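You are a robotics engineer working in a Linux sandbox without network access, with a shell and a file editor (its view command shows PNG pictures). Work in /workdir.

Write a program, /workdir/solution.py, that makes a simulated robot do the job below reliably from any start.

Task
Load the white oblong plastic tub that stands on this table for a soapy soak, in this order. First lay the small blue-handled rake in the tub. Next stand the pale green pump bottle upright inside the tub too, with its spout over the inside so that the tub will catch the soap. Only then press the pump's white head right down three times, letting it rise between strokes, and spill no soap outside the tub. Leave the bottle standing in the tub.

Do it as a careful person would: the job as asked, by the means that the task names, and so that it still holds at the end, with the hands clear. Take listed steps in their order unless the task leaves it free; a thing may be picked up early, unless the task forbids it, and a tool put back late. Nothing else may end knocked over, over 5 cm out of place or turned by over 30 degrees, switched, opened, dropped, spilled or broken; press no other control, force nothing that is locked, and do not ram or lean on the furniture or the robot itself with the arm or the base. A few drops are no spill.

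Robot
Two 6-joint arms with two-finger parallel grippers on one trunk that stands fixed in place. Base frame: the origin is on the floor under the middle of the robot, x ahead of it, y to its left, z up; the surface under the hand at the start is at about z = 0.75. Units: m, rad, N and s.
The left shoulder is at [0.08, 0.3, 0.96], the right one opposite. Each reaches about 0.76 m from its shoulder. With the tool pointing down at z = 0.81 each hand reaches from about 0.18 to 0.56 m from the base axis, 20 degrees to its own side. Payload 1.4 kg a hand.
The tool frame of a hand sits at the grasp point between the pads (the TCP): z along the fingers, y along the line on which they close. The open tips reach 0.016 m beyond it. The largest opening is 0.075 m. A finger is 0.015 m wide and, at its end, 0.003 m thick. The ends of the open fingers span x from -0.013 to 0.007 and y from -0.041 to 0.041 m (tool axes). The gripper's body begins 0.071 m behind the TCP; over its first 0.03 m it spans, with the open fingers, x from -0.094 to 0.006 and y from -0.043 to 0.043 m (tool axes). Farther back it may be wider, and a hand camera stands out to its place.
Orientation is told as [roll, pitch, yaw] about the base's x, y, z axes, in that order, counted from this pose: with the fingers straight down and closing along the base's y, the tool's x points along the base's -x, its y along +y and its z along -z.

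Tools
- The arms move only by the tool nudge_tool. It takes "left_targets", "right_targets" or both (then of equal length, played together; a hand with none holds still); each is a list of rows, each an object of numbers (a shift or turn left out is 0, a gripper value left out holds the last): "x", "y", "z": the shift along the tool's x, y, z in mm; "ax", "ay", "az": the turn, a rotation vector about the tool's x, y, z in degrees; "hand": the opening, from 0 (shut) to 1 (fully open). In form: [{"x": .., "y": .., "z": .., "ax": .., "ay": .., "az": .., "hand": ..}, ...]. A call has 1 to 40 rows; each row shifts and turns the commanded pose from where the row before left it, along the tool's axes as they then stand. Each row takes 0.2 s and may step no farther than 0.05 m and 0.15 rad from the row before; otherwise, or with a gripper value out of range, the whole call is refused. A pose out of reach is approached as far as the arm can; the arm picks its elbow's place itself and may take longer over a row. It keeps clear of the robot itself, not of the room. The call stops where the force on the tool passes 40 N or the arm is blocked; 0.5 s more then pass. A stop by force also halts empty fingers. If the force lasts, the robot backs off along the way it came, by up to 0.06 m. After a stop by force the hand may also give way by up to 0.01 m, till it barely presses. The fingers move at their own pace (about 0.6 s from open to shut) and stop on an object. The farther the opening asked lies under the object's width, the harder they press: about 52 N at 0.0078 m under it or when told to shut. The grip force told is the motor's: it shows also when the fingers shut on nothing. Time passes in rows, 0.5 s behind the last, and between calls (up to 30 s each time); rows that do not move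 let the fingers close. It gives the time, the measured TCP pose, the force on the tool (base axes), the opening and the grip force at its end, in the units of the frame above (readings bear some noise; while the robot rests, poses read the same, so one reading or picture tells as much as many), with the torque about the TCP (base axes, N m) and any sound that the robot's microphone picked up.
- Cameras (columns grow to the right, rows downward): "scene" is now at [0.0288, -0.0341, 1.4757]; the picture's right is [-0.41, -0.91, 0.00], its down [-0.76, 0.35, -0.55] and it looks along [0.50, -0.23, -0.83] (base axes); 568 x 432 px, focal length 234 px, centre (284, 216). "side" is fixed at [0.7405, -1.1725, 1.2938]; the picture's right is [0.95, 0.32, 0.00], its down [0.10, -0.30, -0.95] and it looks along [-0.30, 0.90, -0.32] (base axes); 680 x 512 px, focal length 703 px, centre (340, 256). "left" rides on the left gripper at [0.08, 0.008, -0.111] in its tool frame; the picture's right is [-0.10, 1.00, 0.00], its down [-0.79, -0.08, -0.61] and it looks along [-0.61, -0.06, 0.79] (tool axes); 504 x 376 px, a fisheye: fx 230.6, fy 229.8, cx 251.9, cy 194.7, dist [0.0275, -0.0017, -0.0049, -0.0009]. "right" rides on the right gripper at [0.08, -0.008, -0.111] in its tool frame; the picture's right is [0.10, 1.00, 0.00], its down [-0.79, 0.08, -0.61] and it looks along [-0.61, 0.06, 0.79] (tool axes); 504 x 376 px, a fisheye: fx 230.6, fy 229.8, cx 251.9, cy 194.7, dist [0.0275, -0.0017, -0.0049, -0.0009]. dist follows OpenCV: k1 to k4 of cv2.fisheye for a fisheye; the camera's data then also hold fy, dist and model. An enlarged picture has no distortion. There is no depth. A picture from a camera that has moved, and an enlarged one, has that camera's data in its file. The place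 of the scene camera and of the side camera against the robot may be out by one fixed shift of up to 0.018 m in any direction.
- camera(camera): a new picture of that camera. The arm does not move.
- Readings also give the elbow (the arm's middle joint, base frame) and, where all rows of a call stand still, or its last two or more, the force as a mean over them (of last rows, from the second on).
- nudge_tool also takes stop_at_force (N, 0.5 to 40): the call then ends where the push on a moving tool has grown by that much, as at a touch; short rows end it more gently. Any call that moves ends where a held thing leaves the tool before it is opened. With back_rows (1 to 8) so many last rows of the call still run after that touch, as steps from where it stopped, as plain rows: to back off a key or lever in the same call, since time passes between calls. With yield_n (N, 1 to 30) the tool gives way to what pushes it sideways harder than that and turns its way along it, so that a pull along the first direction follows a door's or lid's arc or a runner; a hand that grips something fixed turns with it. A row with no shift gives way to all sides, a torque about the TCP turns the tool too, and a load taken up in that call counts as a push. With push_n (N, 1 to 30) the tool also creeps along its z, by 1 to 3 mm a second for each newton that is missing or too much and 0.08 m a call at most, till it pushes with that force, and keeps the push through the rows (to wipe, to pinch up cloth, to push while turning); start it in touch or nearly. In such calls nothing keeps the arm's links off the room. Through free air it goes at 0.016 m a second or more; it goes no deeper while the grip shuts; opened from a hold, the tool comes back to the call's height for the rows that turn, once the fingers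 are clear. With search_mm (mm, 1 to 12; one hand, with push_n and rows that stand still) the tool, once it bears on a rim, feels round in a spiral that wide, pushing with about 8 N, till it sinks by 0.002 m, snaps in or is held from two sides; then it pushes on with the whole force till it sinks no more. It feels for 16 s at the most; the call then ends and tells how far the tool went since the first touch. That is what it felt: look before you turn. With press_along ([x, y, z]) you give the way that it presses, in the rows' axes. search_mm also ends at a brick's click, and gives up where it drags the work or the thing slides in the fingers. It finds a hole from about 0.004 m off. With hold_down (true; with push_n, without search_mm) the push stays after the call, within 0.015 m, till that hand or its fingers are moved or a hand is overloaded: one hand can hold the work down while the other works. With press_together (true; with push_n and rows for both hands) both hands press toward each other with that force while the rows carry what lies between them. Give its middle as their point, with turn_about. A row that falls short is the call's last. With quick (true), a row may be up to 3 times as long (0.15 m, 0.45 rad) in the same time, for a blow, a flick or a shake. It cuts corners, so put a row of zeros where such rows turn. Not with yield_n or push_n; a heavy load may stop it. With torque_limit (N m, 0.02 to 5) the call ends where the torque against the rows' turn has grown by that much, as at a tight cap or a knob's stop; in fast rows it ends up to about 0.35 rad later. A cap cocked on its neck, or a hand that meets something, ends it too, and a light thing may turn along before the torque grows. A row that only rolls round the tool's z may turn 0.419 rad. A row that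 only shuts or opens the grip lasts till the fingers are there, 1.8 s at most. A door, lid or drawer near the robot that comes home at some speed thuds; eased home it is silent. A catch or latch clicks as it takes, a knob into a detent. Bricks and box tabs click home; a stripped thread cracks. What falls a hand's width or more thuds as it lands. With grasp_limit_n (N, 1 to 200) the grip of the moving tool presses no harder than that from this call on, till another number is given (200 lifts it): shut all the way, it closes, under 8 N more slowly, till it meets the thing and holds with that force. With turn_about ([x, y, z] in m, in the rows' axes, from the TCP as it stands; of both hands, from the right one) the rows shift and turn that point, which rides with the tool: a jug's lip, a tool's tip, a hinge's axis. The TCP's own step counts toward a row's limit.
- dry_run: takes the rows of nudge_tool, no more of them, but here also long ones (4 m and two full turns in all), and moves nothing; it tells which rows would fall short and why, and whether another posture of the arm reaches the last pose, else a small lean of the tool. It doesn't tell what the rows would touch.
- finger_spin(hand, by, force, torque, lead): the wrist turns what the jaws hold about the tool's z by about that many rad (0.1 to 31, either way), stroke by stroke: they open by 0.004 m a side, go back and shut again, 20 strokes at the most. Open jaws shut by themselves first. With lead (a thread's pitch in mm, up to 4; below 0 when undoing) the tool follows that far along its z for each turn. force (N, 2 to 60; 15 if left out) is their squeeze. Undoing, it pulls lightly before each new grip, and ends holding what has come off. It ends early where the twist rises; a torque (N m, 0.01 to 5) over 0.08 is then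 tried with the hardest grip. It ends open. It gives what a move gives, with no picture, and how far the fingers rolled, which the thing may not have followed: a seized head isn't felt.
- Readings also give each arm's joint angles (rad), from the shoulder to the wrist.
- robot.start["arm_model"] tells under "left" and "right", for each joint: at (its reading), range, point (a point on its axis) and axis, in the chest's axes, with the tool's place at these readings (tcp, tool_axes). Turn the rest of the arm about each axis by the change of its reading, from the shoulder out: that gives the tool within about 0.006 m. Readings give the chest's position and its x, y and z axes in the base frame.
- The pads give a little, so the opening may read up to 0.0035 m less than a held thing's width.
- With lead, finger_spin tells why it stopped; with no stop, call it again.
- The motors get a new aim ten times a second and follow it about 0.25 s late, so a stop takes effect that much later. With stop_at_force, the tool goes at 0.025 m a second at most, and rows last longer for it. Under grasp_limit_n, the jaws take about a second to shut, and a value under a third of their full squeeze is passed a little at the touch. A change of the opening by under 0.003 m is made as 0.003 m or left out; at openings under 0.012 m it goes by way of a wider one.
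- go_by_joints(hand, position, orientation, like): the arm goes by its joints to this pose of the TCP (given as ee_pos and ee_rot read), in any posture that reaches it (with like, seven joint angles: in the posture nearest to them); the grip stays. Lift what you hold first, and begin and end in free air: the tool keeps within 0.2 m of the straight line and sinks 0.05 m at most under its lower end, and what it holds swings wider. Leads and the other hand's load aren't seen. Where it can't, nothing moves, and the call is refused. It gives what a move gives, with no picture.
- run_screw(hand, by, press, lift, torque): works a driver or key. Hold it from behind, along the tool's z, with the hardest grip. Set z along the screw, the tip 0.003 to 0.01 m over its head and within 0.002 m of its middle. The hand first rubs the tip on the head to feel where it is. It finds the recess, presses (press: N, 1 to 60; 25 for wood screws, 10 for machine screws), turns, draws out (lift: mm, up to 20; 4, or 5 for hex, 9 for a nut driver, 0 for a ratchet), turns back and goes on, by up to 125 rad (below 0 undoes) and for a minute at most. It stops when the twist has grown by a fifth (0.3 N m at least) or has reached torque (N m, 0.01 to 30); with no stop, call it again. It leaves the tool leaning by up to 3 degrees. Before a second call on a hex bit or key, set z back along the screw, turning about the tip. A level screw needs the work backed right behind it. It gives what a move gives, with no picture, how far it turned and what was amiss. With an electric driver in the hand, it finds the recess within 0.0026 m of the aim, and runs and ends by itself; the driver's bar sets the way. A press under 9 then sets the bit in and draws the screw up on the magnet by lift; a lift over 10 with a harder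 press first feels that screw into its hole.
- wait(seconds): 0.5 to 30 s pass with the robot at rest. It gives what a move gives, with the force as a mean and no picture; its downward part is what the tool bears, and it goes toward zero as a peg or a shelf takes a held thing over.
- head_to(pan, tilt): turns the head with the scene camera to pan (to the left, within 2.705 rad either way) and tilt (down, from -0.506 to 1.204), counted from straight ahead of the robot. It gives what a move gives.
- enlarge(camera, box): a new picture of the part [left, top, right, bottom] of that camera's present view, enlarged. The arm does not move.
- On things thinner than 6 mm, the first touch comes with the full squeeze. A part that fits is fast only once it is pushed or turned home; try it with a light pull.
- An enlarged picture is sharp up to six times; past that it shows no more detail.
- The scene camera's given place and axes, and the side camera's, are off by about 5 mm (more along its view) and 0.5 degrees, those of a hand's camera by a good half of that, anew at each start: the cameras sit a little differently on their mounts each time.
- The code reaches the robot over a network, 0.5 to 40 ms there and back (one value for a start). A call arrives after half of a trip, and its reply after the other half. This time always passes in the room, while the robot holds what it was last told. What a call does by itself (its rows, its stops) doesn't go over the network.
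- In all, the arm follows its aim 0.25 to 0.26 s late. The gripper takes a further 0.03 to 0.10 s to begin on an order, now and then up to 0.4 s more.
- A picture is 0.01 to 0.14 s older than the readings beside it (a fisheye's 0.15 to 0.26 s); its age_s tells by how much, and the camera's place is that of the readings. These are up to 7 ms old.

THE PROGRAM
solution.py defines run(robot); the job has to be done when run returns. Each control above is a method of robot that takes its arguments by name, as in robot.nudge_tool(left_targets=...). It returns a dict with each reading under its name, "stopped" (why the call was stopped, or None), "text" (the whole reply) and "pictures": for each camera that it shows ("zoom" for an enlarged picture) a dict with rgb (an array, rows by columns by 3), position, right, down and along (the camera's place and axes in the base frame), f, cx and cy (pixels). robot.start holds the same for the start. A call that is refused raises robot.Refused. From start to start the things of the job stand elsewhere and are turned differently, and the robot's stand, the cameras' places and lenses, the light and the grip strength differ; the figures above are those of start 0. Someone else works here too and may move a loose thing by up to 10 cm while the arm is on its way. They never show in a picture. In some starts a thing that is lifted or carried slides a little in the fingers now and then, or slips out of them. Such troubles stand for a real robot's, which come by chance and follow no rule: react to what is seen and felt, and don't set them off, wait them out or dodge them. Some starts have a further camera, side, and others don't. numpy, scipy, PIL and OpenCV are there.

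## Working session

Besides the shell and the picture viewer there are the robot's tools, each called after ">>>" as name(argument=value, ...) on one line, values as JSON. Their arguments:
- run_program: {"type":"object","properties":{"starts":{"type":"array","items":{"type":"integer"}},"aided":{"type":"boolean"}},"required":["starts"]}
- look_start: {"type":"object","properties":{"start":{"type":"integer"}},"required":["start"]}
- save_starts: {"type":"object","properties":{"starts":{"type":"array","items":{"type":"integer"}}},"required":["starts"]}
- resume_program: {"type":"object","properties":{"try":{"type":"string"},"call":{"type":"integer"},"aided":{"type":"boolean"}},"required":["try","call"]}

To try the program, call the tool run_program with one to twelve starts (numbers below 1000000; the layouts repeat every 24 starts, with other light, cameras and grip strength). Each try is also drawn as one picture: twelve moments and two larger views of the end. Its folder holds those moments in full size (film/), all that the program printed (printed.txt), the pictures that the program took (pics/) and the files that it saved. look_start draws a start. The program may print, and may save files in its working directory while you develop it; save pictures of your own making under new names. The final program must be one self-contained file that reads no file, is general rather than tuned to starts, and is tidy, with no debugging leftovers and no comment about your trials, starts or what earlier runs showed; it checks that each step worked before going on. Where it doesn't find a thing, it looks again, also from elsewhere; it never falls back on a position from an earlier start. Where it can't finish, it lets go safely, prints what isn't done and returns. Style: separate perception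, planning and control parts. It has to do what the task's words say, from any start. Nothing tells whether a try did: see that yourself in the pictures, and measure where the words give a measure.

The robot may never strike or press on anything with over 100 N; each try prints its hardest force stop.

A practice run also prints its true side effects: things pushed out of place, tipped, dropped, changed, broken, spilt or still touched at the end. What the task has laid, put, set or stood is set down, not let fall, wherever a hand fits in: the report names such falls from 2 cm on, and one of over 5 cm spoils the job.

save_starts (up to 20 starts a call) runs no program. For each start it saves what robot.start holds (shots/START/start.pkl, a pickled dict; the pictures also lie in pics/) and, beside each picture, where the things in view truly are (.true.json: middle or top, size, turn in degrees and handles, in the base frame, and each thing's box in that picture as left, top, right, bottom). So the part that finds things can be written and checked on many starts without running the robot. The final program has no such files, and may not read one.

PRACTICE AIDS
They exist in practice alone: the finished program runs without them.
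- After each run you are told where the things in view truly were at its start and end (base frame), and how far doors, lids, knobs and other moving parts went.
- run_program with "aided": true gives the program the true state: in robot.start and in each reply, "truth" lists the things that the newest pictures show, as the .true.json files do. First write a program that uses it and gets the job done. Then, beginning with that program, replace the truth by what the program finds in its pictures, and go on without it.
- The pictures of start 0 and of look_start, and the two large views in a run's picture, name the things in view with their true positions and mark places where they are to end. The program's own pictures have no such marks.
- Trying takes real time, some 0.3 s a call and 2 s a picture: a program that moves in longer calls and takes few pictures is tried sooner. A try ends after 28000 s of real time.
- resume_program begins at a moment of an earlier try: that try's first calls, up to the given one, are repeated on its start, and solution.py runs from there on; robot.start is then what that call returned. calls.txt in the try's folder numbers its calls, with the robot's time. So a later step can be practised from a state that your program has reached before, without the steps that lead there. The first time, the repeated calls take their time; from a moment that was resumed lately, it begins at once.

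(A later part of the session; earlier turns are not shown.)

```bash
cd /workdir && cat src/a_geometry.py
```

```text
"""Lay the rake in the tub, stand the pump bottle in it, and pump soap three times.

The head camera maps the marbled table top and finds the things on it. Each hand camera
locates itself in that map by the marbling, which removes the errors of the arm's readings.
"""
import contextlib
import copy
from dataclasses import dataclass

import cv2
import numpy as np
from scipy.spatial.transform import Rotation

SIDES = ("left", "right")
TABLE_Z = 0.75
UP = np.array([0.0, 0.0, 1.0])


# ======================================================================================
# Geometry
# ======================================================================================

def unit(v):
    return v / np.maximum(np.linalg.norm(v, axis=-1, keepdims=True), 1e-12)


def wrap(angle):
    return (angle + np.pi) % (2 * np.pi) - np.pi


def turn(vector):
    """Rotation matrices of rotation vectors."""
    vector = np.array(vector, float)
    return Rotation.from_rotvec(vector.reshape(-1, 3)).as_matrix().reshape(vector.shape + (3,))


def turn_vector(rot):
    return Rotation.from_matrix(rot).as_rotvec()


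def yaw_turn(angle):
    return turn(np.multiply.outer(angle, UP))


class Pose:
    """A rigid placement, or an array of them."""

    def __init__(self, pos=(0.0, 0.0, 0.0), rot=np.eye(3)):
        pos, rot = np.asarray(pos, float), np.asarray(rot, float)
        shape = np.broadcast_shapes(pos.shape[:-1], rot.shape[:-2])
        self.pos = np.broadcast_to(pos, shape + (3,))
        self.rot = np.broadcast_to(rot, shape + (3, 3))

    @staticmethod
    def level(x, y, z, yaw):
        return Pose(np.stack(np.broadcast_arrays(x, y, z), -1), yaw_turn(yaw))

    def __matmul__(self, other):
        return Pose(self.pos + (self.rot @ other.pos[..., None])[..., 0], self.rot @ other.rot)

    def __getitem__(self, index):
        return Pose(self.pos[index], self.rot[index])

    def __len__(self):
        return len(self.pos)

    @staticmethod
    def joined(*arrays):
        return Pose(np.concatenate([a.pos for a in arrays]), np.concatenate([a.rot for a in arrays]))

    def inverse(self):
        back = np.swapaxes(self.rot, -1, -2)
        return Pose(-(back @ self.pos[..., None])[..., 0], back)

    def place(self, points):
        """Local points (n, 3) in the outer frame."""
        return points @ np.swapaxes(self.rot, -1, -2) + self.pos[..., None, :]

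    def local(self, points):
        return (points - self.pos[..., None, :]) @ self.rot

    def shifted(self, by):
        return Pose(self.pos + by, self.rot)

    def towards(self, other, share):
        """The poses at these shares of the straight way to another pose."""
        share = np.asarray(share, float)[..., None]
        swing = turn_vector(self.rot.T @ other.rot)
        return Pose(self.pos + share * (other.pos - self.pos), self.rot @ turn(share * swing))

    def distance(self, other):
        return np.linalg.norm(self.pos - other.pos, axis=-1)

    def angle(self, other):
        trace = np.einsum("...ij,...ij->...", self.rot, other.rot)
        return np.arccos(np.clip((trace - 1) / 2, -1, 1))

    @property
    def yaw(self):
        return np.arctan2(self.rot[..., 1, 0], self.rot[..., 0, 0])

    @property
    def tilt(self):
        return np.arccos(np.clip(self.rot[..., 2, 2], -1, 1))


FINGERS_DOWN = np.diag([-1.0, 1.0, -1.0])


def tool_turn(heading, lean):
    """The tool pointing down, its camera side away from heading, the tips leaning to heading."""
    return yaw_turn(heading) @ turn(np.multiply.outer(lean, [0.0, -1.0, 0.0])) @ FINGERS_DOWN


def grid(*axes):
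    """All combinations of the axes' values, as one flat array for each axis."""
    return [a.ravel() for a in np.meshgrid(*axes, indexing="ij")]


def box_distance(points, half, radius=0.0):
    """Signed distance to a centred box with rounded edges, in two or three dimensions."""
    beyond = np.abs(points) - (np.asarray(half) - radius)
    return np.linalg.norm(np.maximum(beyond, 0), axis=-1) + np.minimum(beyond.max(-1), 0) - radius


def rod_distance(points, a, b, radius):
    a, b = np.asarray(a), np.asarray(b)
    share = np.clip((points - a) @ (b - a) / np.sum((b - a) ** 2), 0, 1)
    return np.linalg.norm(points - a - share[..., None] * (b - a), axis=-1) - radius


def upright_distance(flat_distance, z, low, high):
    """Signed distance to a flat shape that is drawn out from low to high."""
    beyond = np.stack([flat_distance, np.maximum(low - z, z - high)], -1)
    return np.linalg.norm(np.maximum(beyond, 0), axis=-1) + np.minimum(beyond.max(-1), 0)


def rounded_outline(half, radius, spacing):
    """Evenly spaced points of a rounded rectangle, with their outward normals."""
    angle = np.repeat(np.arange(4), 9) * np.pi / 2 + np.tile(np.linspace(0, np.pi / 2, 9), 4)
    corner = np.repeat([[1, 1], [-1, 1], [-1, -1], [1, -1]], 9, 0) * (np.asarray(half) - radius)
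    ring = corner + radius * np.stack([np.cos(angle), np.sin(angle)], -1)
    points, along = resample(ring, spacing)
    return points, np.stack([along[:, 1], -along[:, 0]], -1)


def resample(ring, spacing, measured=None):
    """Evenly spaced points of a closed polygon, with its direction at each."""
    measured = ring if measured is None else measured
    steps = np.linalg.norm(np.roll(measured, -1, 0) - measured, axis=1)
    ends = np.cumsum(steps)
    at = np.arange(spacing / 2, ends[-1], spacing)
    index = np.searchsorted(ends, at)
    edge = (np.roll(ring, -1, 0) - ring)[index]
    share = 1 - (ends[index] - at) / steps[index]
    return ring[index] + share[:, None] * edge, unit(edge)


def at_height(flat, z):
    return np.column_stack([flat, np.full(len(flat), z)])


def rounded_box(half, radius, centre, edge_radius=None):
    """Surface points of a box with rounded upright edges and rounded top and bottom edges."""
    edge_radius = radius if edge_radius is None else edge_radius
    sx, sy, sz, around, over = grid([-1, 1], [-1, 1], [-1, 1], np.linspace(0, np.pi / 2, 6),
                                    np.linspace(0, np.pi / 2, 5))
    out = radius - edge_radius * (1 - np.cos(over))
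    return np.stack([sx * (half[0] - radius + out * np.cos(around)),
                     sy * (half[1] - radius + out * np.sin(around)),
                     sz * (half[2] - edge_radius * (1 - np.sin(over)))], -1) + centre


def rings(*radius_and_z):
    angle = np.linspace(0, 2 * np.pi, 28, endpoint=False)
    return np.concatenate([np.stack([r * np.cos(angle), r * np.sin(angle), np.full(28, z)], -1)
                           for r, z in radius_and_z])


# ======================================================================================
# Shapes, each in a frame of its own that has its origin on the surface it rests on
# ======================================================================================

class Tub:
    """x runs along the tub."""
    HALF = np.array([0.135, 0.075])
    CORNER = 0.018
    WALL = 0.0026
    HEIGHT = 0.075
    FLOOR = 0.004
    FLOOR_HALF = np.array([0.127, 0.067])

    @classmethod
    def inside(cls, points):
        """How far points lie within the rim, seen from above."""
        return -box_distance(points[..., :2], cls.HALF - cls.WALL, cls.CORNER - cls.WALL)

    @classmethod
    def distance(cls, points):
        """Distance to the walls."""
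        flat = np.abs(cls.inside(points) + cls.WALL / 2) - cls.WALL
        return upright_distance(flat, points[..., 2], 0.0, cls.HEIGHT)


class Bottle:
    """x runs along the spout."""
    HALF = np.array([0.0277, 0.0376, 0.051])
    CORNER = 0.012
    EDGE = 0.010
    NECK = 0.016
    COLLAR_TOP = 0.127
    HEAD_BOTTOM = 0.155
    TOP = 0.171
    STROKE = 0.013
    SPOUT = np.array([[0.0, 0.0, 0.162], [0.068, 0.0, 0.158]])
    SPOUT_RADIUS = 0.004
    NOZZLE = np.array([0.068, 0.0, 0.144])

    BODY = rounded_box(HALF, CORNER, HALF[2] * UP, EDGE)
    COLLAR = rings((NECK, 2 * HALF[2]), (NECK, COLLAR_TOP))
    HEAD = rings((NECK - 0.0005, HEAD_BOTTOM), (NECK, TOP - 0.005), (0.0125, TOP))
    FOOTPRINT = at_height(rounded_outline(HALF[:2], CORNER, 0.012)[0], 0.0)
    PROBES = np.concatenate([FOOTPRINT, FOOTPRINT + 0.06 * UP, np.linspace(*SPOUT, 5)])
    HULL = np.concatenate([FOOTPRINT[::2], FOOTPRINT[::2] + 0.1 * UP, HEAD[28:56:5]])
    HEIGHT = TOP

    @classmethod
    def body_distance(cls, points):
        return box_distance(points - cls.HALF[2] * UP, cls.HALF, cls.EDGE)

    @classmethod
    def spout_distance(cls, points):
        return np.minimum(rod_distance(points, *cls.SPOUT, cls.SPOUT_RADIUS),
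                          rod_distance(points, cls.SPOUT[1], cls.NOZZLE, cls.SPOUT_RADIUS))

    @classmethod
    def neck_distance(cls, points):
        out, z = np.linalg.norm(points[..., :2], axis=-1), points[..., 2]
        return np.minimum.reduce([
            upright_distance(out - cls.NECK, z, cls.HALF[2], cls.COLLAR_TOP),
            upright_distance(out - 0.005, z, cls.HALF[2], cls.TOP),
            upright_distance(out - cls.NECK, z, cls.HEAD_BOTTOM, cls.TOP)])

    @classmethod
    def distance(cls, points):
        return np.minimum.reduce([cls.body_distance(points), cls.neck_distance(points),
                                  cls.spout_distance(points)])


class Rake:
    """The origin is under the middle of the handle; x runs to the tines."""
    HALF = np.array([0.040, 0.009, 0.0065])
    EDGE = 0.004
    TINES_END = 0.082
    TINES_HALF_WIDTH = 0.019
    HEIGHT = 2 * HALF[2]

    BODY = rounded_box(HALF, EDGE, HALF[2] * UP)
    FLANK = np.linspace([-HALF[0], HALF[1], 0.0], [TINES_END, TINES_HALF_WIDTH, 0.0], 9)
    FOOTPRINT = np.concatenate([FLANK, FLANK * [1, -1, 1]])
    PROBES = FOOTPRINT
    HULL = np.concatenate([FOOTPRINT[::2], FOOTPRINT[::2] + HEIGHT * UP])

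    @classmethod
    def half_width(cls, x):
        return np.interp(x, [cls.HALF[0], cls.TINES_END], [cls.HALF[1], cls.TINES_HALF_WIDTH])

    @classmethod
    def distance(cls, points):
        x, y, z = np.moveaxis(points, -1, 0)
        across = np.abs(y) - cls.half_width(x)
        flat = upright_distance(across, x, -cls.HALF[0], cls.TINES_END)
        return upright_distance(flat, z, 0.0, cls.HEIGHT)


class Hand:
    """In the tool frame. A finger is a plate; its profile is given in x and z."""
    OPENING = 0.075
    TIP = 0.016
    PALM = -0.052
    BLADE = np.array([[0.007, 0.016], [-0.006, 0.016], [-0.049, -0.025], [-0.049, PALM],
                      [0.007, PALM]])
    TAIL = np.array([[-0.049, -0.025], [-0.093, -0.040], [-0.093, PALM], [-0.049, PALM]])
    CAMERA = np.array([0.087, 0.0, -0.120])
    WRIST = np.array([-0.044, 0.0, -0.1663])

    @classmethod
    def finger(cls, profile, sign, gap):
        """Points on both faces of a finger, at these places of its profile."""
        x, z = profile.T
        thickness = np.interp(z, [-0.043, -0.010, cls.TIP], [0.022, 0.008, 0.003])
        return np.concatenate([np.stack([x, sign * (gap / 2 + t), z], -1)
                               for t in (0 * thickness, thickness)])

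    @classmethod
    def palm(cls, gap, xs=(-0.094, 0.006), shares=(-1, 1)):
        half = max(0.043, gap / 2 + 0.022)
        return np.stack(grid(xs, half * np.array(shares), [cls.PALM, -0.075]), -1)

    @classmethod
    def probes(cls, gap):
        """Balls that cover the hand, as rows of x, y, z and radius."""
        profile = np.concatenate([cls.BLADE[:2], resample(cls.BLADE, 0.012)[0],
                                  resample(cls.TAIL, 0.016)[0]])
        points = np.concatenate([cls.finger(profile, -1, gap), cls.finger(profile, 1, gap),
                                 cls.palm(gap, np.linspace(-0.094, 0.006, 5), np.linspace(-1, 1, 7))])
        balls = [[*cls.CAMERA, 0.025], [0.03, 0.0, -0.125, 0.025], [cls.WRIST[0], 0.0, -0.11, 0.04],
                 [*cls.WRIST, 0.045]]
        return np.concatenate([at_height(points, 0.0), balls])


class Beam:
    """The beam that bears the arms, in the base frame."""
    HEIGHT = 0.89

    @classmethod
    def distance(cls, points):
        return upright_distance(points[..., 0] - 0.15, points[..., 2], 0.0, cls.HEIGHT)


class Arm:
    """Kinematics of one arm, and how the tool truly lies against its readings."""
    UPPER, FORE, LINK, SHOULDER_OUT, CRANK = 0.264, 0.2522, 0.074, 0.02, 0.2403
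    LIMITS = np.array([[-1.7, 1.7], [-1.535, 2.059], [0.035, 3.054], [-1.535, 1.535],
                       [-1.535, 1.535], [-2.059, 2.059]])
    MOTOR_RADIUS = 0.038
    STIFFNESS = np.array([80.0, 80.0, 80.0, 10.0, 10.0, 10.0])

    def __init__(self, side):
        self.sign = 1 if side == "left" else -1
        self.base = np.array([0.06, 0.3 * self.sign, 0.96])
        self.error = Pose()

    def as_true(self, read):
        return Pose(read.pos + self.error.pos, read.rot @ self.error.rot)

    def as_read(self, tool):
        return Pose(tool.pos - self.error.pos, tool.rot @ self.error.rot.T)

    def calibrate(self, read, tool):
        self.error = Pose(tool.pos - read.pos, read.rot.T @ tool.rot)

    def solve(self, tool):
        """For tool poses: the spare reach, the joints' angles, and each joint's place and axis."""
        tool = self.as_read(tool)
        wrist = (tool @ Pose(Hand.WRIST)).pos
        out = unit((wrist - self.base) * [1, 1, 0])
        aside = np.cross(UP, out)
        fingers = tool.rot[..., 2]
        swing = np.sum(fingers * aside, -1)
        link = unit(fingers - swing[..., None] * aside)
        hinge = np.cross(link, aside)
        shoulder = self.base + self.SHOULDER_OUT * out
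        forearm_end = wrist - self.LINK * link
        ahead, up = np.sum((forearm_end - shoulder) * out, -1), (forearm_end - shoulder)[..., 2]
        span = np.hypot(ahead, up)
        bend = np.arccos(np.clip((span ** 2 - self.UPPER ** 2 - self.FORE ** 2)
                                 / (2 * self.UPPER * self.FORE), -1, 1))
        rise = np.arctan2(up, ahead) + np.arctan2(self.FORE * np.sin(bend),
                                                  self.UPPER + self.FORE * np.cos(bend))
        elbow = shoulder + self.UPPER * (np.cos(rise)[..., None] * out + np.sin(rise)[..., None] * UP)
        link_rise = np.arctan2(np.sum(link * out, -1), -link[..., 2]) - np.pi / 2
        roll = np.arctan2(np.sum(tool.rot[..., 1] * hinge, -1), -np.sum(tool.rot[..., 0] * hinge, -1))
        angles = np.stack([np.arctan2(out[..., 1], out[..., 0]), np.pi / 2 - rise, bend + self.CRANK,
                           rise - bend - link_rise - self.CRANK, np.arcsin(swing), roll], -1)
        places = np.stack([np.broadcast_to(self.base, wrist.shape), shoulder, elbow, forearm_end,
                           wrist, wrist], -2)
        axes = np.stack([np.broadcast_to(UP, wrist.shape), aside, aside, aside, hinge, fingers], -2)
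        return self.UPPER + self.FORE - span, angles, places, axes

    def motors(self, tool):
        """The centres of balls that cover the wrist's motors."""
        _, _, places, axes = self.solve(tool)
        wrist, hinge = places[..., 4, :], axes[..., 4, :]
        return np.stack([places[..., 3, :], wrist + 0.045 * hinge, wrist + 0.07 * hinge], -2) + self.error.pos

    def braced(self, tool, force):
        """What to command so that the soft joints hold the tool there under an upward force."""
        _, _, places, axes = self.solve(tool)
        read = self.as_read(tool)
        shifts = np.cross(axes, read.pos[..., None, :] - places)
        give = np.asarray(force)[..., None, None] * shifts[..., 2:] / self.STIFFNESS[:, None]
        return Pose(read.pos - np.sum(give * shifts, -2), turn(-np.sum(give * axes, -2)) @ read.rot)

    def polar(self, tool):
        """A pose as bearing, radius, height, heading against the bearing, and the turn left over."""
        x, y, _ = tool.pos - self.base
        bearing, heading = np.arctan2(y, x), np.arctan2(-tool.rot[0, 1], tool.rot[1, 1])
        rest = turn_vector(yaw_turn(-heading) @ tool.rot @ FINGERS_DOWN)
        return np.array([bearing, np.hypot(x, y), tool.pos[2], wrap(heading - bearing), *rest])

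    def from_polar(self, values):
        bearing, radius, z, heading = np.moveaxis(values[..., :4], -1, 0)
        level = Pose.level(self.base[0] + radius * np.cos(bearing),
                           self.base[1] + radius * np.sin(bearing), z, bearing + heading)
        return level @ Pose(rot=turn(values[..., 4:]) @ FINGERS_DOWN)
```

```bash
cd /workdir && cat src/b_perception.py
```

```text
# ======================================================================================
# Perception
# ======================================================================================

class View:
    """A white-balanced picture and its camera, pinhole or fisheye."""

    def __init__(self, picture):
        u, _, vt = np.linalg.svd(np.array([picture[k] for k in ("right", "down", "along")]).T)
        self.pose = Pose(picture["position"], u @ vt)
        self.focal = np.array([picture["f"], picture.get("fy", picture["f"])])
        self.centre = np.array([picture["cx"], picture["cy"]]) - 0.5
        self.fisheye = np.array(picture["dist"]) if picture.get("model") == "fisheye" else None
        rgb = cv2.GaussianBlur(np.asarray(picture["rgb"], np.float32), (0, 0), 0.8) + 1
        lit = rgb.mean(2) > 25
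        if lit.any():
            rgb /= np.median((rgb / rgb[..., 1:2])[lit], 0)
        self.rgb, self.grey = rgb, rgb.mean(2)
        self.usable = np.ones(self.grey.shape, np.float32)
        if self.fisheye is not None:
            rows, columns = np.indices(self.grey.shape)
            out = np.hypot(columns - self.centre[0], rows - self.centre[1]) / self.focal[0]
            self.usable[out > 1.06] = 0

    def seen_from(self, pose):
        view = copy.copy(self)
        view.pose = pose
        return view

    def without(self, *bodies):
        """The view with what lies behind these convex bodies marked as unusable."""
        view = copy.copy(self)
        view.usable = self.usable.copy()
        for corners in bodies:
            view.hide(corners, 4)
        return view

    def _distorted(self, angle):
        return angle * np.polyval([*self.fisheye[::-1], 1.0], angle ** 2)

    def project(self, points):
        local = (points - self.pose.pos) @ self.pose.rot
        if self.fisheye is None:
            return local[..., :2] / np.maximum(local[..., 2:], 1e-6) * self.focal + self.centre
        out = np.maximum(np.linalg.norm(local[..., :2], axis=-1), 1e-9)
        angle = np.minimum(np.arctan2(out, local[..., 2]), 1.45)
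        return local[..., :2] * (self._distorted(angle) / out)[..., None] * self.focal + self.centre

    def rays(self, pixels):
        flat = (np.asarray(pixels, float) - self.centre) / self.focal
        out = np.maximum(np.linalg.norm(flat, axis=-1, keepdims=True), 1e-9)
        if self.fisheye is None:
            angle = np.arctan(out)
        else:
            angle = out
            for _ in range(5):
                angle = angle * out / self._distorted(angle)
        return np.concatenate([flat / out * np.sin(angle), np.cos(angle)], -1) @ self.pose.rot.T

    def on_level(self, pixels, z):
        """Where the rays through these pixels meet the height z."""
        rays = self.rays(pixels)
        return self.pose.pos + rays * (z - self.pose.pos[2]) / np.minimum(rays[..., 2:], -1e-3)

    def pixel_size(self, point):
        return np.linalg.norm(point - self.pose.pos, axis=-1) / self.focal[0]

    def sample(self, points, *images):
        """The images' values at a two-dimensional array of points, and where they are usable."""
        pixels = np.clip(self.project(points), -9, 9999).astype(np.float32)
        values = [cv2.remap(image, pixels[..., 0], pixels[..., 1], cv2.INTER_LINEAR)
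                  for image in (*images, self.usable)]
        return *values[:-1], values[-1] > 0.99

    def hide(self, corners, margin):
        """Marks what lies behind a convex body as unusable."""
        share = np.linspace(0, 1, 5)[:, None, None, None]
        points = (share * corners[:, None] + (1 - share) * corners).reshape(-1, 3)
        hull = cv2.convexHull(np.round(self.project(points)).astype(np.int32))
        cv2.fillConvexPoly(self.usable, hull, 0)
        cv2.polylines(self.usable, [hull], True, 0, 2 * margin)

    def hide_hand(self, tool, gap):
        for sign in (-1, 1):
            for profile in (Hand.BLADE, Hand.TAIL):
                self.hide(tool.place(Hand.finger(profile, sign, gap)), 6)
        self.hide(tool.place(Hand.palm(gap) - 0.004 * UP), 3)
        self.hide(tool.place(rings((0.04, -0.07), (0.04, -0.16)) + [-0.044, 0, 0]), 3)


def solve_twist(jacobian, misses, scale, pull, sigma):
    """Robust least squares for a shift and a turn, which priors (pull, sigma) hold back."""
    free = np.flatnonzero(sigma)
    twist = np.zeros(6)
    prior = np.diag(1 / np.square(sigma[free]))
    for width in scale * np.array([4.0, 2.0, 1.5, 1.0, 1.0]):
        weight = 1 / (1 + np.square((misses - jacobian @ twist) / width))
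        weighted = jacobian[:, free].T * weight / (3 * scale) ** 2
        twist[free] = np.linalg.solve(weighted @ jacobian[:, free] + prior,
                                      weighted @ misses + prior @ pull[free])
    return twist


def twisted(pose, twist):
    return pose @ Pose(twist[:3], turn(twist[3:]))


def twist_between(start, end):
    step = start.inverse() @ end
    return np.concatenate([step.pos, turn_vector(step.rot)])


def peak_offset(before, at, after):
    return np.clip(0.5 * (before - after) / np.minimum(before - 2 * at + after, -1e-9), -0.5, 0.5)


class TableMap:
    """The table top's marbling, seen from above, in which a hand camera can locate itself."""
    CELL = 0.0015
    PATCH = 12

    def __init__(self, views):
        xs, ys = np.arange(0.15, 0.68, self.CELL), np.arange(-0.62, 0.62, self.CELL)
        self.points = np.stack(np.broadcast_arrays(xs[:, None], ys, TABLE_Z), -1)
        self.grey = np.zeros(self.points.shape[:2], np.float32)
        self.marbling = np.zeros_like(self.grey)
        self.tint = np.ones_like(self.grey)
        for view in views:
            grey, marbling, seen = self._from_above(view)
            inner = cv2.erode(seen.astype(np.uint8), np.ones((9, 9))) > 0
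            tint, _ = view.sample(self.points, np.ptp(view.rgb, axis=2) / view.grey)
            self.grey[inner], self.marbling[inner] = grey[inner], marbling[inner]
            self.tint[inner] = tint[inner]
        self.room = self._bare_room()

    def _bare_room(self):
        """For each cell, the distance to the table's front edge or to anything but marble."""
        veins = np.abs(np.gradient(cv2.GaussianBlur(self.marbling, (0, 0), 1.5), axis=1))
        veins = np.percentile(veins[:, 200:700], 40, axis=1)
        front = np.cumsum(0.5 * np.percentile(veins, 70) - veins)[:200].argmax() + 2
        grey, tint = (cv2.GaussianBlur(image, (0, 0), 2) for image in (self.grey, self.tint))
        bare = (tint < 0.16) & (grey < 1.7 * np.median(grey[front:front + 130, 200:700]))
        bare[:front] = False
        return self.CELL * cv2.distanceTransform(bare.astype(np.uint8), cv2.DIST_L2, 5)

    def room_at(self, points):
        cells = np.round((points - self.points[0, 0])[..., :2] / self.CELL).astype(int)
        return self.room[tuple(np.moveaxis(np.clip(cells, 0, np.array(self.room.shape) - 1), -1, 0))]

    def _from_above(self, view):
        grey, seen = view.sample(self.points, view.grey)
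        weight = seen.astype(np.float32)
        log = np.log(grey + 5) * weight

        def smooth(sigma):
            return (cv2.GaussianBlur(log, (0, 0), sigma)
                    / (cv2.GaussianBlur(weight, (0, 0), sigma) + 1e-3))

        return grey, (smooth(0.9) - smooth(6.0)) * weight, seen

    def _matches(self, view, search):
        """Pairs of table points: where the view puts a patch, and where the map has it."""
        _, marbling, seen = self._from_above(view)
        half, reach = self.PATCH, self.PATCH + int(search / self.CELL)
        seen &= view.pixel_size(self.points) * view.focal[0] < 0.5
        whole = cv2.erode(seen.astype(np.uint8), np.ones((2 * half + 1,) * 2), borderValue=0)
        pairs = []
        for i, j in np.argwhere(whole[::11, ::11]) * 11:
            patch = marbling[i - half:i + half + 1, j - half:j + half + 1]
            if np.abs(patch).max() > 0.45 or patch.std() < 0.022:
                continue
            top, left = max(0, i - reach), max(0, j - reach)
            likeness = cv2.matchTemplate(self.marbling[top:i + reach + 1, left:j + reach + 1],
                                         patch, cv2.TM_CCOEFF_NORMED)
            a, b = np.unravel_index(likeness.argmax(), likeness.shape)
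            if likeness[a, b] > 0.65 and 0 < a < len(likeness) - 1 and 0 < b < len(likeness.T) - 1:
                shift = [top + half + a - i + peak_offset(*likeness[a - 1:a + 2, b]),
                         left + half + b - j + peak_offset(*likeness[a, b - 1:b + 2]), 0]
                pairs.append([self.points[i, j], self.points[i, j] + self.CELL * np.array(shift)])
        return np.reshape(pairs, (-1, 2, 3))

    def locate(self, view, doubt):
        """The camera's true pose, or None. doubt is how far the view's pose may be out."""
        guess, sigma = view.pose, np.repeat([doubt, 0.03], 3)
        for search in (doubt + 0.025, 0.012, 0.005):
            pairs = self._matches(view, search)
            if len(pairs) < 12:
                return None
            pixels, points = view.project(pairs[:, 0]), pairs[:, 1]
            if search > 0.02:
                view = view.seen_from(view.pose.shifted(commonest(points - pairs[:, 0], 0.008)))
            for scale in (3.0, 1.0, 0.5) if search > 0.02 else (0.5,):
                now = view.project(points)
                jacobian = np.stack([(view.seen_from(twisted(view.pose, 1e-5 * step))
                                      .project(points) - now).ravel() / 1e-5
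                                     for step in np.eye(6)], 1)
                twist = solve_twist(jacobian, (pixels - now).ravel(), scale,
                                    twist_between(view.pose, guess), sigma)
                view = view.seen_from(twisted(view.pose, twist))
        agree = np.linalg.norm(view.project(points) - pixels, axis=1) < 1.0
        self.debug = (agree.sum(), len(agree))  #DBG
        if agree.sum() < max(16, 0.5 * len(agree)) or view.pose.angle(guess) > 0.2:
            return None
        return view.pose


def commonest(values, width):
    near = np.linalg.norm(values[:, None] - values, axis=-1) < width
    return values[near[near.sum(1).argmax()]].mean(0)


def silhouette(view, points, spacing):
    """Points on the outline of a convex body, and their outward normals across the rays."""
    axis = unit(points.mean(0) - view.pose.pos)
    first = unit(np.cross(axis, view.pose.rot[:, 1]))
    rays = points - view.pose.pos
    flat = rays @ np.stack([first, np.cross(axis, first)], 1) / (rays @ axis)[:, None]
    flat *= np.mean(rays @ axis)
    hull = cv2.convexHull((1000 * flat).astype(np.float32), returnPoints=False)[:, 0]
    outline, along = resample(points[hull], spacing, flat[hull])
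    normals = unit(np.cross(outline - view.pose.pos, along))
    return outline, normals * np.sign(np.sum(normals * (outline - points.mean(0)), 1))[:, None]


def ray_clearance(view, points, pose, distance, reach):
    """The least distance to a body on the rays through the points, within reach towards the eye."""
    steps = np.linspace(0.02, 1, 50)[:, None, None] * reach
    return distance(pose.local(points + steps * unit(view.pose.pos - points))).min(0)


def cross_sections(view, points, normals, reach, *images):
    """The images along the normals, in half-pixel steps."""
    step = view.pixel_size(points.mean(0)) / 2
    count = int(reach / step) + 7
    offsets = step * np.arange(-count, count + 1)
    *values, usable = view.sample(points[:, None] + offsets[:, None] * normals[:, None], *images)
    return offsets, usable, *values


def best_edges(offsets, strength, reach):
    """In each row the offset of the strongest near edge, and whether there is one."""
    peaks = (strength >= np.roll(strength, 1, 1)) & (strength >= np.roll(strength, -1, 1))
    score = peaks * strength * np.maximum(1 - 0.6 * np.square(offsets / reach), 0)
    score[:, :6] = score[:, -6:] = 0
    rows, best = np.arange(len(score)), np.clip(score.argmax(1), 1, len(offsets) - 2)
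    fine = peak_offset(*(strength[rows, best + k] for k in (-1, 0, 1)))
    return offsets[best] + fine * (offsets[1] - offsets[0]), score[rows, best] > 0, best


def across(values, by):
    """Each sample's inner neighbour and outer neighbour."""
    return np.roll(values, by, 1), np.roll(values, -by, 1)


@dataclass
class Edges:
    """Outline points of a thing and how far along their normals the picture shows them."""
    points: np.ndarray
    normals: np.ndarray
    offsets: np.ndarray
    found: np.ndarray
    pixel: np.ndarray

    @property
    def matched(self):
        return self.found & (np.abs(self.offsets) < np.maximum(1.5 * self.pixel, 0.0012))


@dataclass
class Colour:
    """A hue, as the ranges of log(green / red) and log(blue / green)."""
    green_red: tuple
    blue_green: tuple
    channel: int

    def mask(self, view):
        red, green, blue = np.moveaxis(np.log(cv2.GaussianBlur(view.rgb, (0, 0), 0.8) + 1), 2, 0)
        return ((green - red > self.green_red[0]) & (green - red < self.green_red[1])
                & (blue - green > self.blue_green[0]) & (blue - green < self.blue_green[1])
                & (view.grey > 12) & (view.usable > 0))

    def blobs(self, view):
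        """The pixels of each patch of this colour, the largest first."""
        mask = cv2.morphologyEx(self.mask(view).astype(np.uint8), cv2.MORPH_OPEN, np.ones((3, 3)))
        _, labels, stats, _ = cv2.connectedComponentsWithStats(mask)
        order = np.argsort(-stats[1:, cv2.CC_STAT_AREA])[:6] + 1
        return [np.argwhere(labels == k)[:, ::-1] for k in order]

    def edges(self, view, points, normals, reach):
        """Where this colour ends along the normals."""
        chroma = view.rgb[..., self.channel] - view.rgb[..., 0]
        offsets, usable, chroma, grey = cross_sections(view, points, normals, reach, chroma,
                                                       view.grey)
        inner, outer = across(chroma / np.maximum(grey, 8), 5)
        ends = (inner > 0.6 * self.green_red[0] + 0.03) & (outer < 0.6 * inner)
        ends &= np.logical_and(*across(usable, 4))
        fall = np.subtract(*across(chroma, 2))
        offset, found, best = best_edges(offsets, np.maximum(fall, 0), reach)
        masked, masked_found, _ = best_edges(offsets, np.maximum(fall, 0) * ends, reach)
        plain = found & ends[np.arange(len(best)), best]
        seen = usable[:, len(offsets) // 2]
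        return Edges(points[seen], normals[seen], np.where(plain, offset, masked)[seen],
                     (plain | masked_found)[seen], view.pixel_size(points[seen]))


PALE_GREEN = Colour((0.15, 0.48), (-0.21, 0.02), 1)
BLUE = Colour((0.26, 0.80), (0.11, 0.37), 2)
GREEN_GLOW = 0.045  # Up to this height the tub takes on the colour of a bottle that stands in it.
NO_EDGES = Edges(np.zeros((0, 3)), np.zeros((0, 3)), np.zeros(0), np.zeros(0, bool), np.zeros(0))


def lies_in(tub, point):
    return tub is not None and Tub.inside(tub.local(point[None]))[0] > 0


def clear_of_tub(view, points, tub):
    if tub is None:
        return np.ones(len(points), bool)
    return ray_clearance(view, points, tub, Tub.distance, 0.15) > 0.001


def rake_edges(view, pose, reach, tub=None):
    points, normals = silhouette(view, pose.place(Rake.BODY), 0.002)
    keep = clear_of_tub(view, points, tub)
    return BLUE.edges(view, points[keep], normals[keep], reach) if keep.any() else NO_EDGES


def bottle_edges(view, pose, reach, tub=None):
    """The green body's outline, against the room and against the white collar and head."""
    points, normals = silhouette(view, pose.place(Bottle.BODY), 0.003)

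    def pump_distance(local):
        return np.minimum(Bottle.neck_distance(local), Bottle.spout_distance(local))

    keep = ray_clearance(view, points, pose, pump_distance, 0.15) > 0.002
    keep &= clear_of_tub(view, points, tub)
    if lies_in(tub, pose.pos):
        keep &= points[:, 2] > tub.pos[2] + GREEN_GLOW
    parts = [(points[keep], normals[keep])]
    for part in (Bottle.COLLAR, Bottle.HEAD):
        points, normals = silhouette(view, pose.place(part), 0.002)
        beside = points + 0.003 * normals
        keep = ray_clearance(view, beside, pose, Bottle.body_distance, -0.15) < -0.001
        for way in (-0.1, 0.1):
            keep &= ray_clearance(view, beside, pose, pump_distance, way) > 0.001
        parts.append((points[keep], -normals[keep]))
    return PALE_GREEN.edges(view, *(np.concatenate(p) for p in zip(*parts)), reach)


def tub_edges(view, pose, reach, tub=None):
    """The rim is a bright line: grey falls off outside of it and inside of it."""
    flat, outward = rounded_outline(Tub.HALF - Tub.WALL / 2, Tub.CORNER - Tub.WALL / 2, 0.005)
    points = pose.place(at_height(flat, Tub.HEIGHT))
    outward = at_height(outward, 0.0) @ pose.rot.T
    normals = unit(np.cross(points - view.pose.pos, np.cross(pose.rot[:, 2], outward)))
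    slant = np.sum(normals * outward, 1)
    normals *= np.sign(slant)[:, None]
    offsets, usable, grey = cross_sections(view, points, normals, reach, view.grey)
    fall = np.subtract(*across(grey, 2))
    rows = np.arange(len(points))
    bright = np.maximum(*across(grey, 3))
    clear = np.logical_and(*across(usable, 4)) & (np.abs(fall) > 0.025 * bright + 1)
    clear &= bright > 0.45 * np.percentile(view.grey, 95)
    offset, found, best = best_edges(offsets, np.sqrt(np.abs(fall)) * clear, reach)
    pixel = view.pixel_size(points)
    offset -= np.sign(fall[rows, best]) * np.maximum(Tub.WALL / 2 * np.abs(slant), 0.6 * pixel)
    seen = usable[:, len(offsets) // 2]
    return Edges(points[seen], normals[seen], offset[seen], found[seen], pixel[seen])


# How far a thing may be from the guess: along and about its own axes.
RESTING = np.array([0.03, 0.03, 0.0, 0.0, 0.0, 0.5])
NEARLY_RESTING = np.array([0.03, 0.03, 0.003, 0.0, 0.0, 0.5])
LEVEL = np.array([0.03, 0.03, 0.02, 0.0, 0.0, 0.5])
HELD = np.array([0.02, 0.005, 0.01, 0.03, 0.2, 0.1])


@dataclass
class Fit:
    pose: Pose
    edges: Edges

    @property
    def share(self):
        """How much of the outline that should show does show."""
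        return self.edges.matched.sum() / max(len(self.edges.points), 25)

    @property
    def support(self):
        """The outline points that speak for the pose, less those that speak against it."""
        return np.sum(np.where(self.edges.matched, 1.0, -0.7))


def fit_outline(edges_of, views, guess, sigma=RESTING, tub=None,
                reaches=(0.012, 0.008, 0.005, 0.003)):
    """Moves a thing's model till its outline lies on the edges in the views."""
    def gather(pose, reach):
        parts = [edges_of(view, pose, reach, tub) for view in views]
        return Edges(*(np.concatenate(f) for f in zip(*(vars(p).values() for p in parts))))

    pose = guess
    for reach in reaches:
        edges = gather(pose, reach)
        normals = edges.normals @ pose.rot
        jacobian = np.hstack([normals, np.cross(pose.local(edges.points), normals)])
        pixel = np.maximum(edges.pixel, 0.0005)
        twist = solve_twist((jacobian / pixel[:, None])[edges.found],
                            (edges.offsets / pixel)[edges.found], max(0.6, 200 * reach),
                            twist_between(pose, guess), sigma)
        pose = twisted(pose, twist)
    return Fit(pose, gather(pose, reaches[-1]))


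def on_table(point):
    return 0.15 < point[0] < 0.75 and abs(point[1]) < 0.62


def floor_under(point, tub):
    """The height of the table, or of the tub's floor."""
    return TABLE_Z + (Tub.FLOOR if lies_in(tub, point) else 0.0)


def blob_area(view, blob, z):
    middle = view.on_level(blob.mean(0), z)
    return middle, len(blob) * view.pixel_size(middle) ** 2


def best_fit(fits, least):
    fits = [fit for fit in fits if fit is not None and fit.share >= least]
    return max(fits, key=lambda fit: fit.share, default=None)


def find_rake(view, tub=None):
    """The blue handle, wherever it lies flat. Which end has the tines is left open."""
    fits = []
    for blob in BLUE.blobs(view):
        middle, area = blob_area(view, blob, TABLE_Z + Rake.HALF[2])
        if on_table(middle) and 2e-4 < area < 5e-3:
            flat = view.on_level(blob, TABLE_Z + Rake.HALF[2])[:, :2]
            long_axis = np.linalg.eigh(np.cov(flat.T))[1][:, 1]
            guess = Pose.level(*flat.mean(0), floor_under(middle, tub),
                               np.arctan2(long_axis[1], long_axis[0]))
            fits.append(fit_outline(rake_edges, [view], guess, tub=tub))
    return best_fit(fits, 0.5)


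def find_bottle(view, tub=None):
    """The bottle, wherever it stands. Which broad side has the spout is left open."""
    fits = []
    for blob in PALE_GREEN.blobs(view):
        middle, area = blob_area(view, blob, TABLE_Z + Bottle.HALF[2])
        if on_table(middle) and 1e-3 < area < 3e-2:
            for yaw in np.arange(4) * np.pi / 4:
                guess = Pose.level(*middle[:2], floor_under(middle, tub), yaw)
                fits.append(fit_outline(bottle_edges, [view], guess, tub=tub,
                                        reaches=(0.025, 0.015, 0.01, 0.006, 0.004, 0.003)))
    return best_fit(fits, 0.5)


def fit_tub(views, guess, sigma):
    """Some of the tub's sides fit where it is not, so shifted guesses are tried against a poor fit."""
    first = fit_outline(tub_edges, views, guess, sigma)
    if first.share > 0.85:
        return first
    shifts = [(sign * x, 0, 0) for x in (0.02, 0.04, 0.06, 0.08, 0.1) for sign in (-1, 1)]
    shifts += [(0, sign * y, 0) for y in (0.02, 0.04, 0.06) for sign in (-1, 1)]
    best = max((fit_outline(tub_edges, views, first.pose @ Pose(shift), sigma) for shift in shifts),
               key=lambda fit: fit.support)
    return best if best.support > first.support + 6 else first


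def find_tub(views, sigma):
    """The tub: the place and turn at which a bright area has an edge along all four sides."""
    cell, size, middle = 0.003, 360, np.array([0.45, 0.0])
    half = np.round(Tub.HALF / cell).astype(int)
    along, aside = (np.indices((size, size)) - size // 2) * cell
    local = np.stack([along, aside, np.zeros_like(along)], -1)
    greys = [cv2.GaussianBlur(view.grey, (0, 0), 0.7) for view in views]
    places = []
    for yaw in np.radians(np.arange(0, 180, 3)):
        frame = Pose.level(*middle, TABLE_Z + Tub.HEIGHT, yaw)
        edge, bright = np.zeros((2, size, size), np.float32), np.zeros((size, size), np.float32)
        for view, grey in zip(views, greys):
            grey, seen = view.sample(frame.place(local), grey)
            seen = cv2.erode(seen.astype(np.uint8), np.ones((5, 5))) > 0
            slopes = np.abs(np.gradient(np.log(grey + 5)))
            edge = np.maximum(edge, seen * np.clip((slopes - slopes[::-1]) / 0.035, 0, 1))
            bright = np.maximum(bright, seen * np.clip(grey / white_level(view) * 4 - 1.6, 0, 1))
        ends = cv2.blur(cv2.dilate(edge[0], np.ones((3, 1))), (2 * half[1] - 10, 1))
        flanks = cv2.blur(cv2.dilate(edge[1], np.ones((1, 3))), (1, 2 * half[0] - 10))
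        sides = [np.roll(ends, k * half[0], 0) for k in (-1, 1)]
        sides += [np.roll(flanks, k * half[1], 1) for k in (-1, 1)]
        score = np.prod(np.add(sides, 0.15), 0) * cv2.blur(bright, tuple(2 * half[::-1])) ** 3
        at = np.unravel_index(score.argmax(), score.shape)
        places.append((score[at], Pose.level(*frame.place(local[at])[0, :2], TABLE_Z, yaw)))
    places.sort(key=lambda place: -place[0])
    fit = best_fit([fit_outline(tub_edges, views, guess, sigma)
                    for _, guess in places[:4] if on_table(guess.pos)], 0.3)
    return fit and best_fit([fit_tub(views, fit.pose, sigma)], 0.6)


def white_level(view):
    return np.percentile(view.grey, 95)


def half_turned(pose):
    return pose @ Pose(rot=yaw_turn(np.pi))


def tines_evidence(view, pose):
    """How clearly the picture shows thin wires where this pose of the rake has its tines."""
    x, share = np.meshgrid(np.linspace(Rake.HALF[0] + 0.006, Rake.TINES_END - 0.004, 24),
                           np.linspace(-1, 1, 40), indexing="ij")
    fan = np.stack([x, share * Rake.half_width(x), np.full_like(x, 0.009)], -1)
    log = np.log(view.grey + 5)
    values, _ = view.sample(pose.place(fan), log - cv2.GaussianBlur(log, (0, 0), 1.6))
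    return np.log(np.median(cv2.blur(values, (1, 5)).std(1)) + 1e-3)


def spout_evidence(view, pose):
    """How clearly the picture shows two edges where this pose of the bottle has its spout."""
    a, b = pose.place(Bottle.SPOUT)
    points = a + np.linspace(0.35, 0.95, 16)[:, None] * (b - a)
    normals = unit(np.cross(points - view.pose.pos, b - a))
    offsets, _, grey = cross_sections(view, points, normals, 0.008, np.log(view.grey + 5))
    slope = np.abs(np.median(np.subtract(*across(grey, 2)), 0))
    return sum(np.sqrt(slope[np.abs(offsets - k * Bottle.SPOUT_RADIUS) < 0.0025].max())
               for k in (-1, 1))


def label_evidence(view, pose, tub):
    """The side under the spout has a white label: 1 if it shows, -1 if not, 0 if the side is unseen."""
    y, z = np.meshgrid([-0.026, -0.024, -0.014, -0.007, 0.0, 0.007, 0.014, 0.024, 0.026],
                       np.linspace(0.046, 0.064, 7))
    points = pose.place(np.stack([np.full_like(y, Bottle.HALF[0]), y, z], -1))
    green, usable = view.sample(points, np.log(view.rgb[..., 1] / view.rgb[..., 0]))
    seen = (usable & clear_of_tub(view, points.reshape(-1, 3), tub).reshape(y.shape)).all(1)
    if unit(view.pose.pos - points[3, 4]) @ pose.rot[:, 0] < 0.1 or seen.sum() < 3:
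        return 0.0
    contrast = np.median(green[seen][:, [0, 1, -2, -1]]) - np.median(green[seen][:, 2:-2])
    return np.clip((contrast - 0.06) / 0.04, -1, 1)


def way_evidence(name, view, pose, tub):
    """How much the picture speaks for this pose of the rake or bottle, and against its half turn."""
    def evidence(pose):
        if name == "rake":
            return tines_evidence(view, pose)
        return spout_evidence(view, pose) + 3 * label_evidence(view, pose, tub)

    return evidence(pose) - evidence(half_turned(pose))


EDGES = {"tub": tub_edges, "rake": rake_edges, "bottle": bottle_edges}
FINDERS = {"tub": lambda view, tub: find_tub([view], NEARLY_RESTING), "rake": find_rake,
           "bottle": find_bottle}


def same_way_round(pose, known):
    """The pose or its half turn, whichever is nearer to the known one."""
    return min(pose, half_turned(pose), key=known.angle)


def fit_held(name, view, expected, tub):
    """A thing in the fingers, where it is expected or slid down from there."""
    fits = []
    for slide in (0.0, 0.012, 0.024, 0.036, 0.048):
        fits.append(fit_outline(EDGES[name], [view], expected.shifted(-slide * UP), HELD, tub))
        if fits[-1].share > 0.8:
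            break
    return best_fit(fits, 0.5)
```

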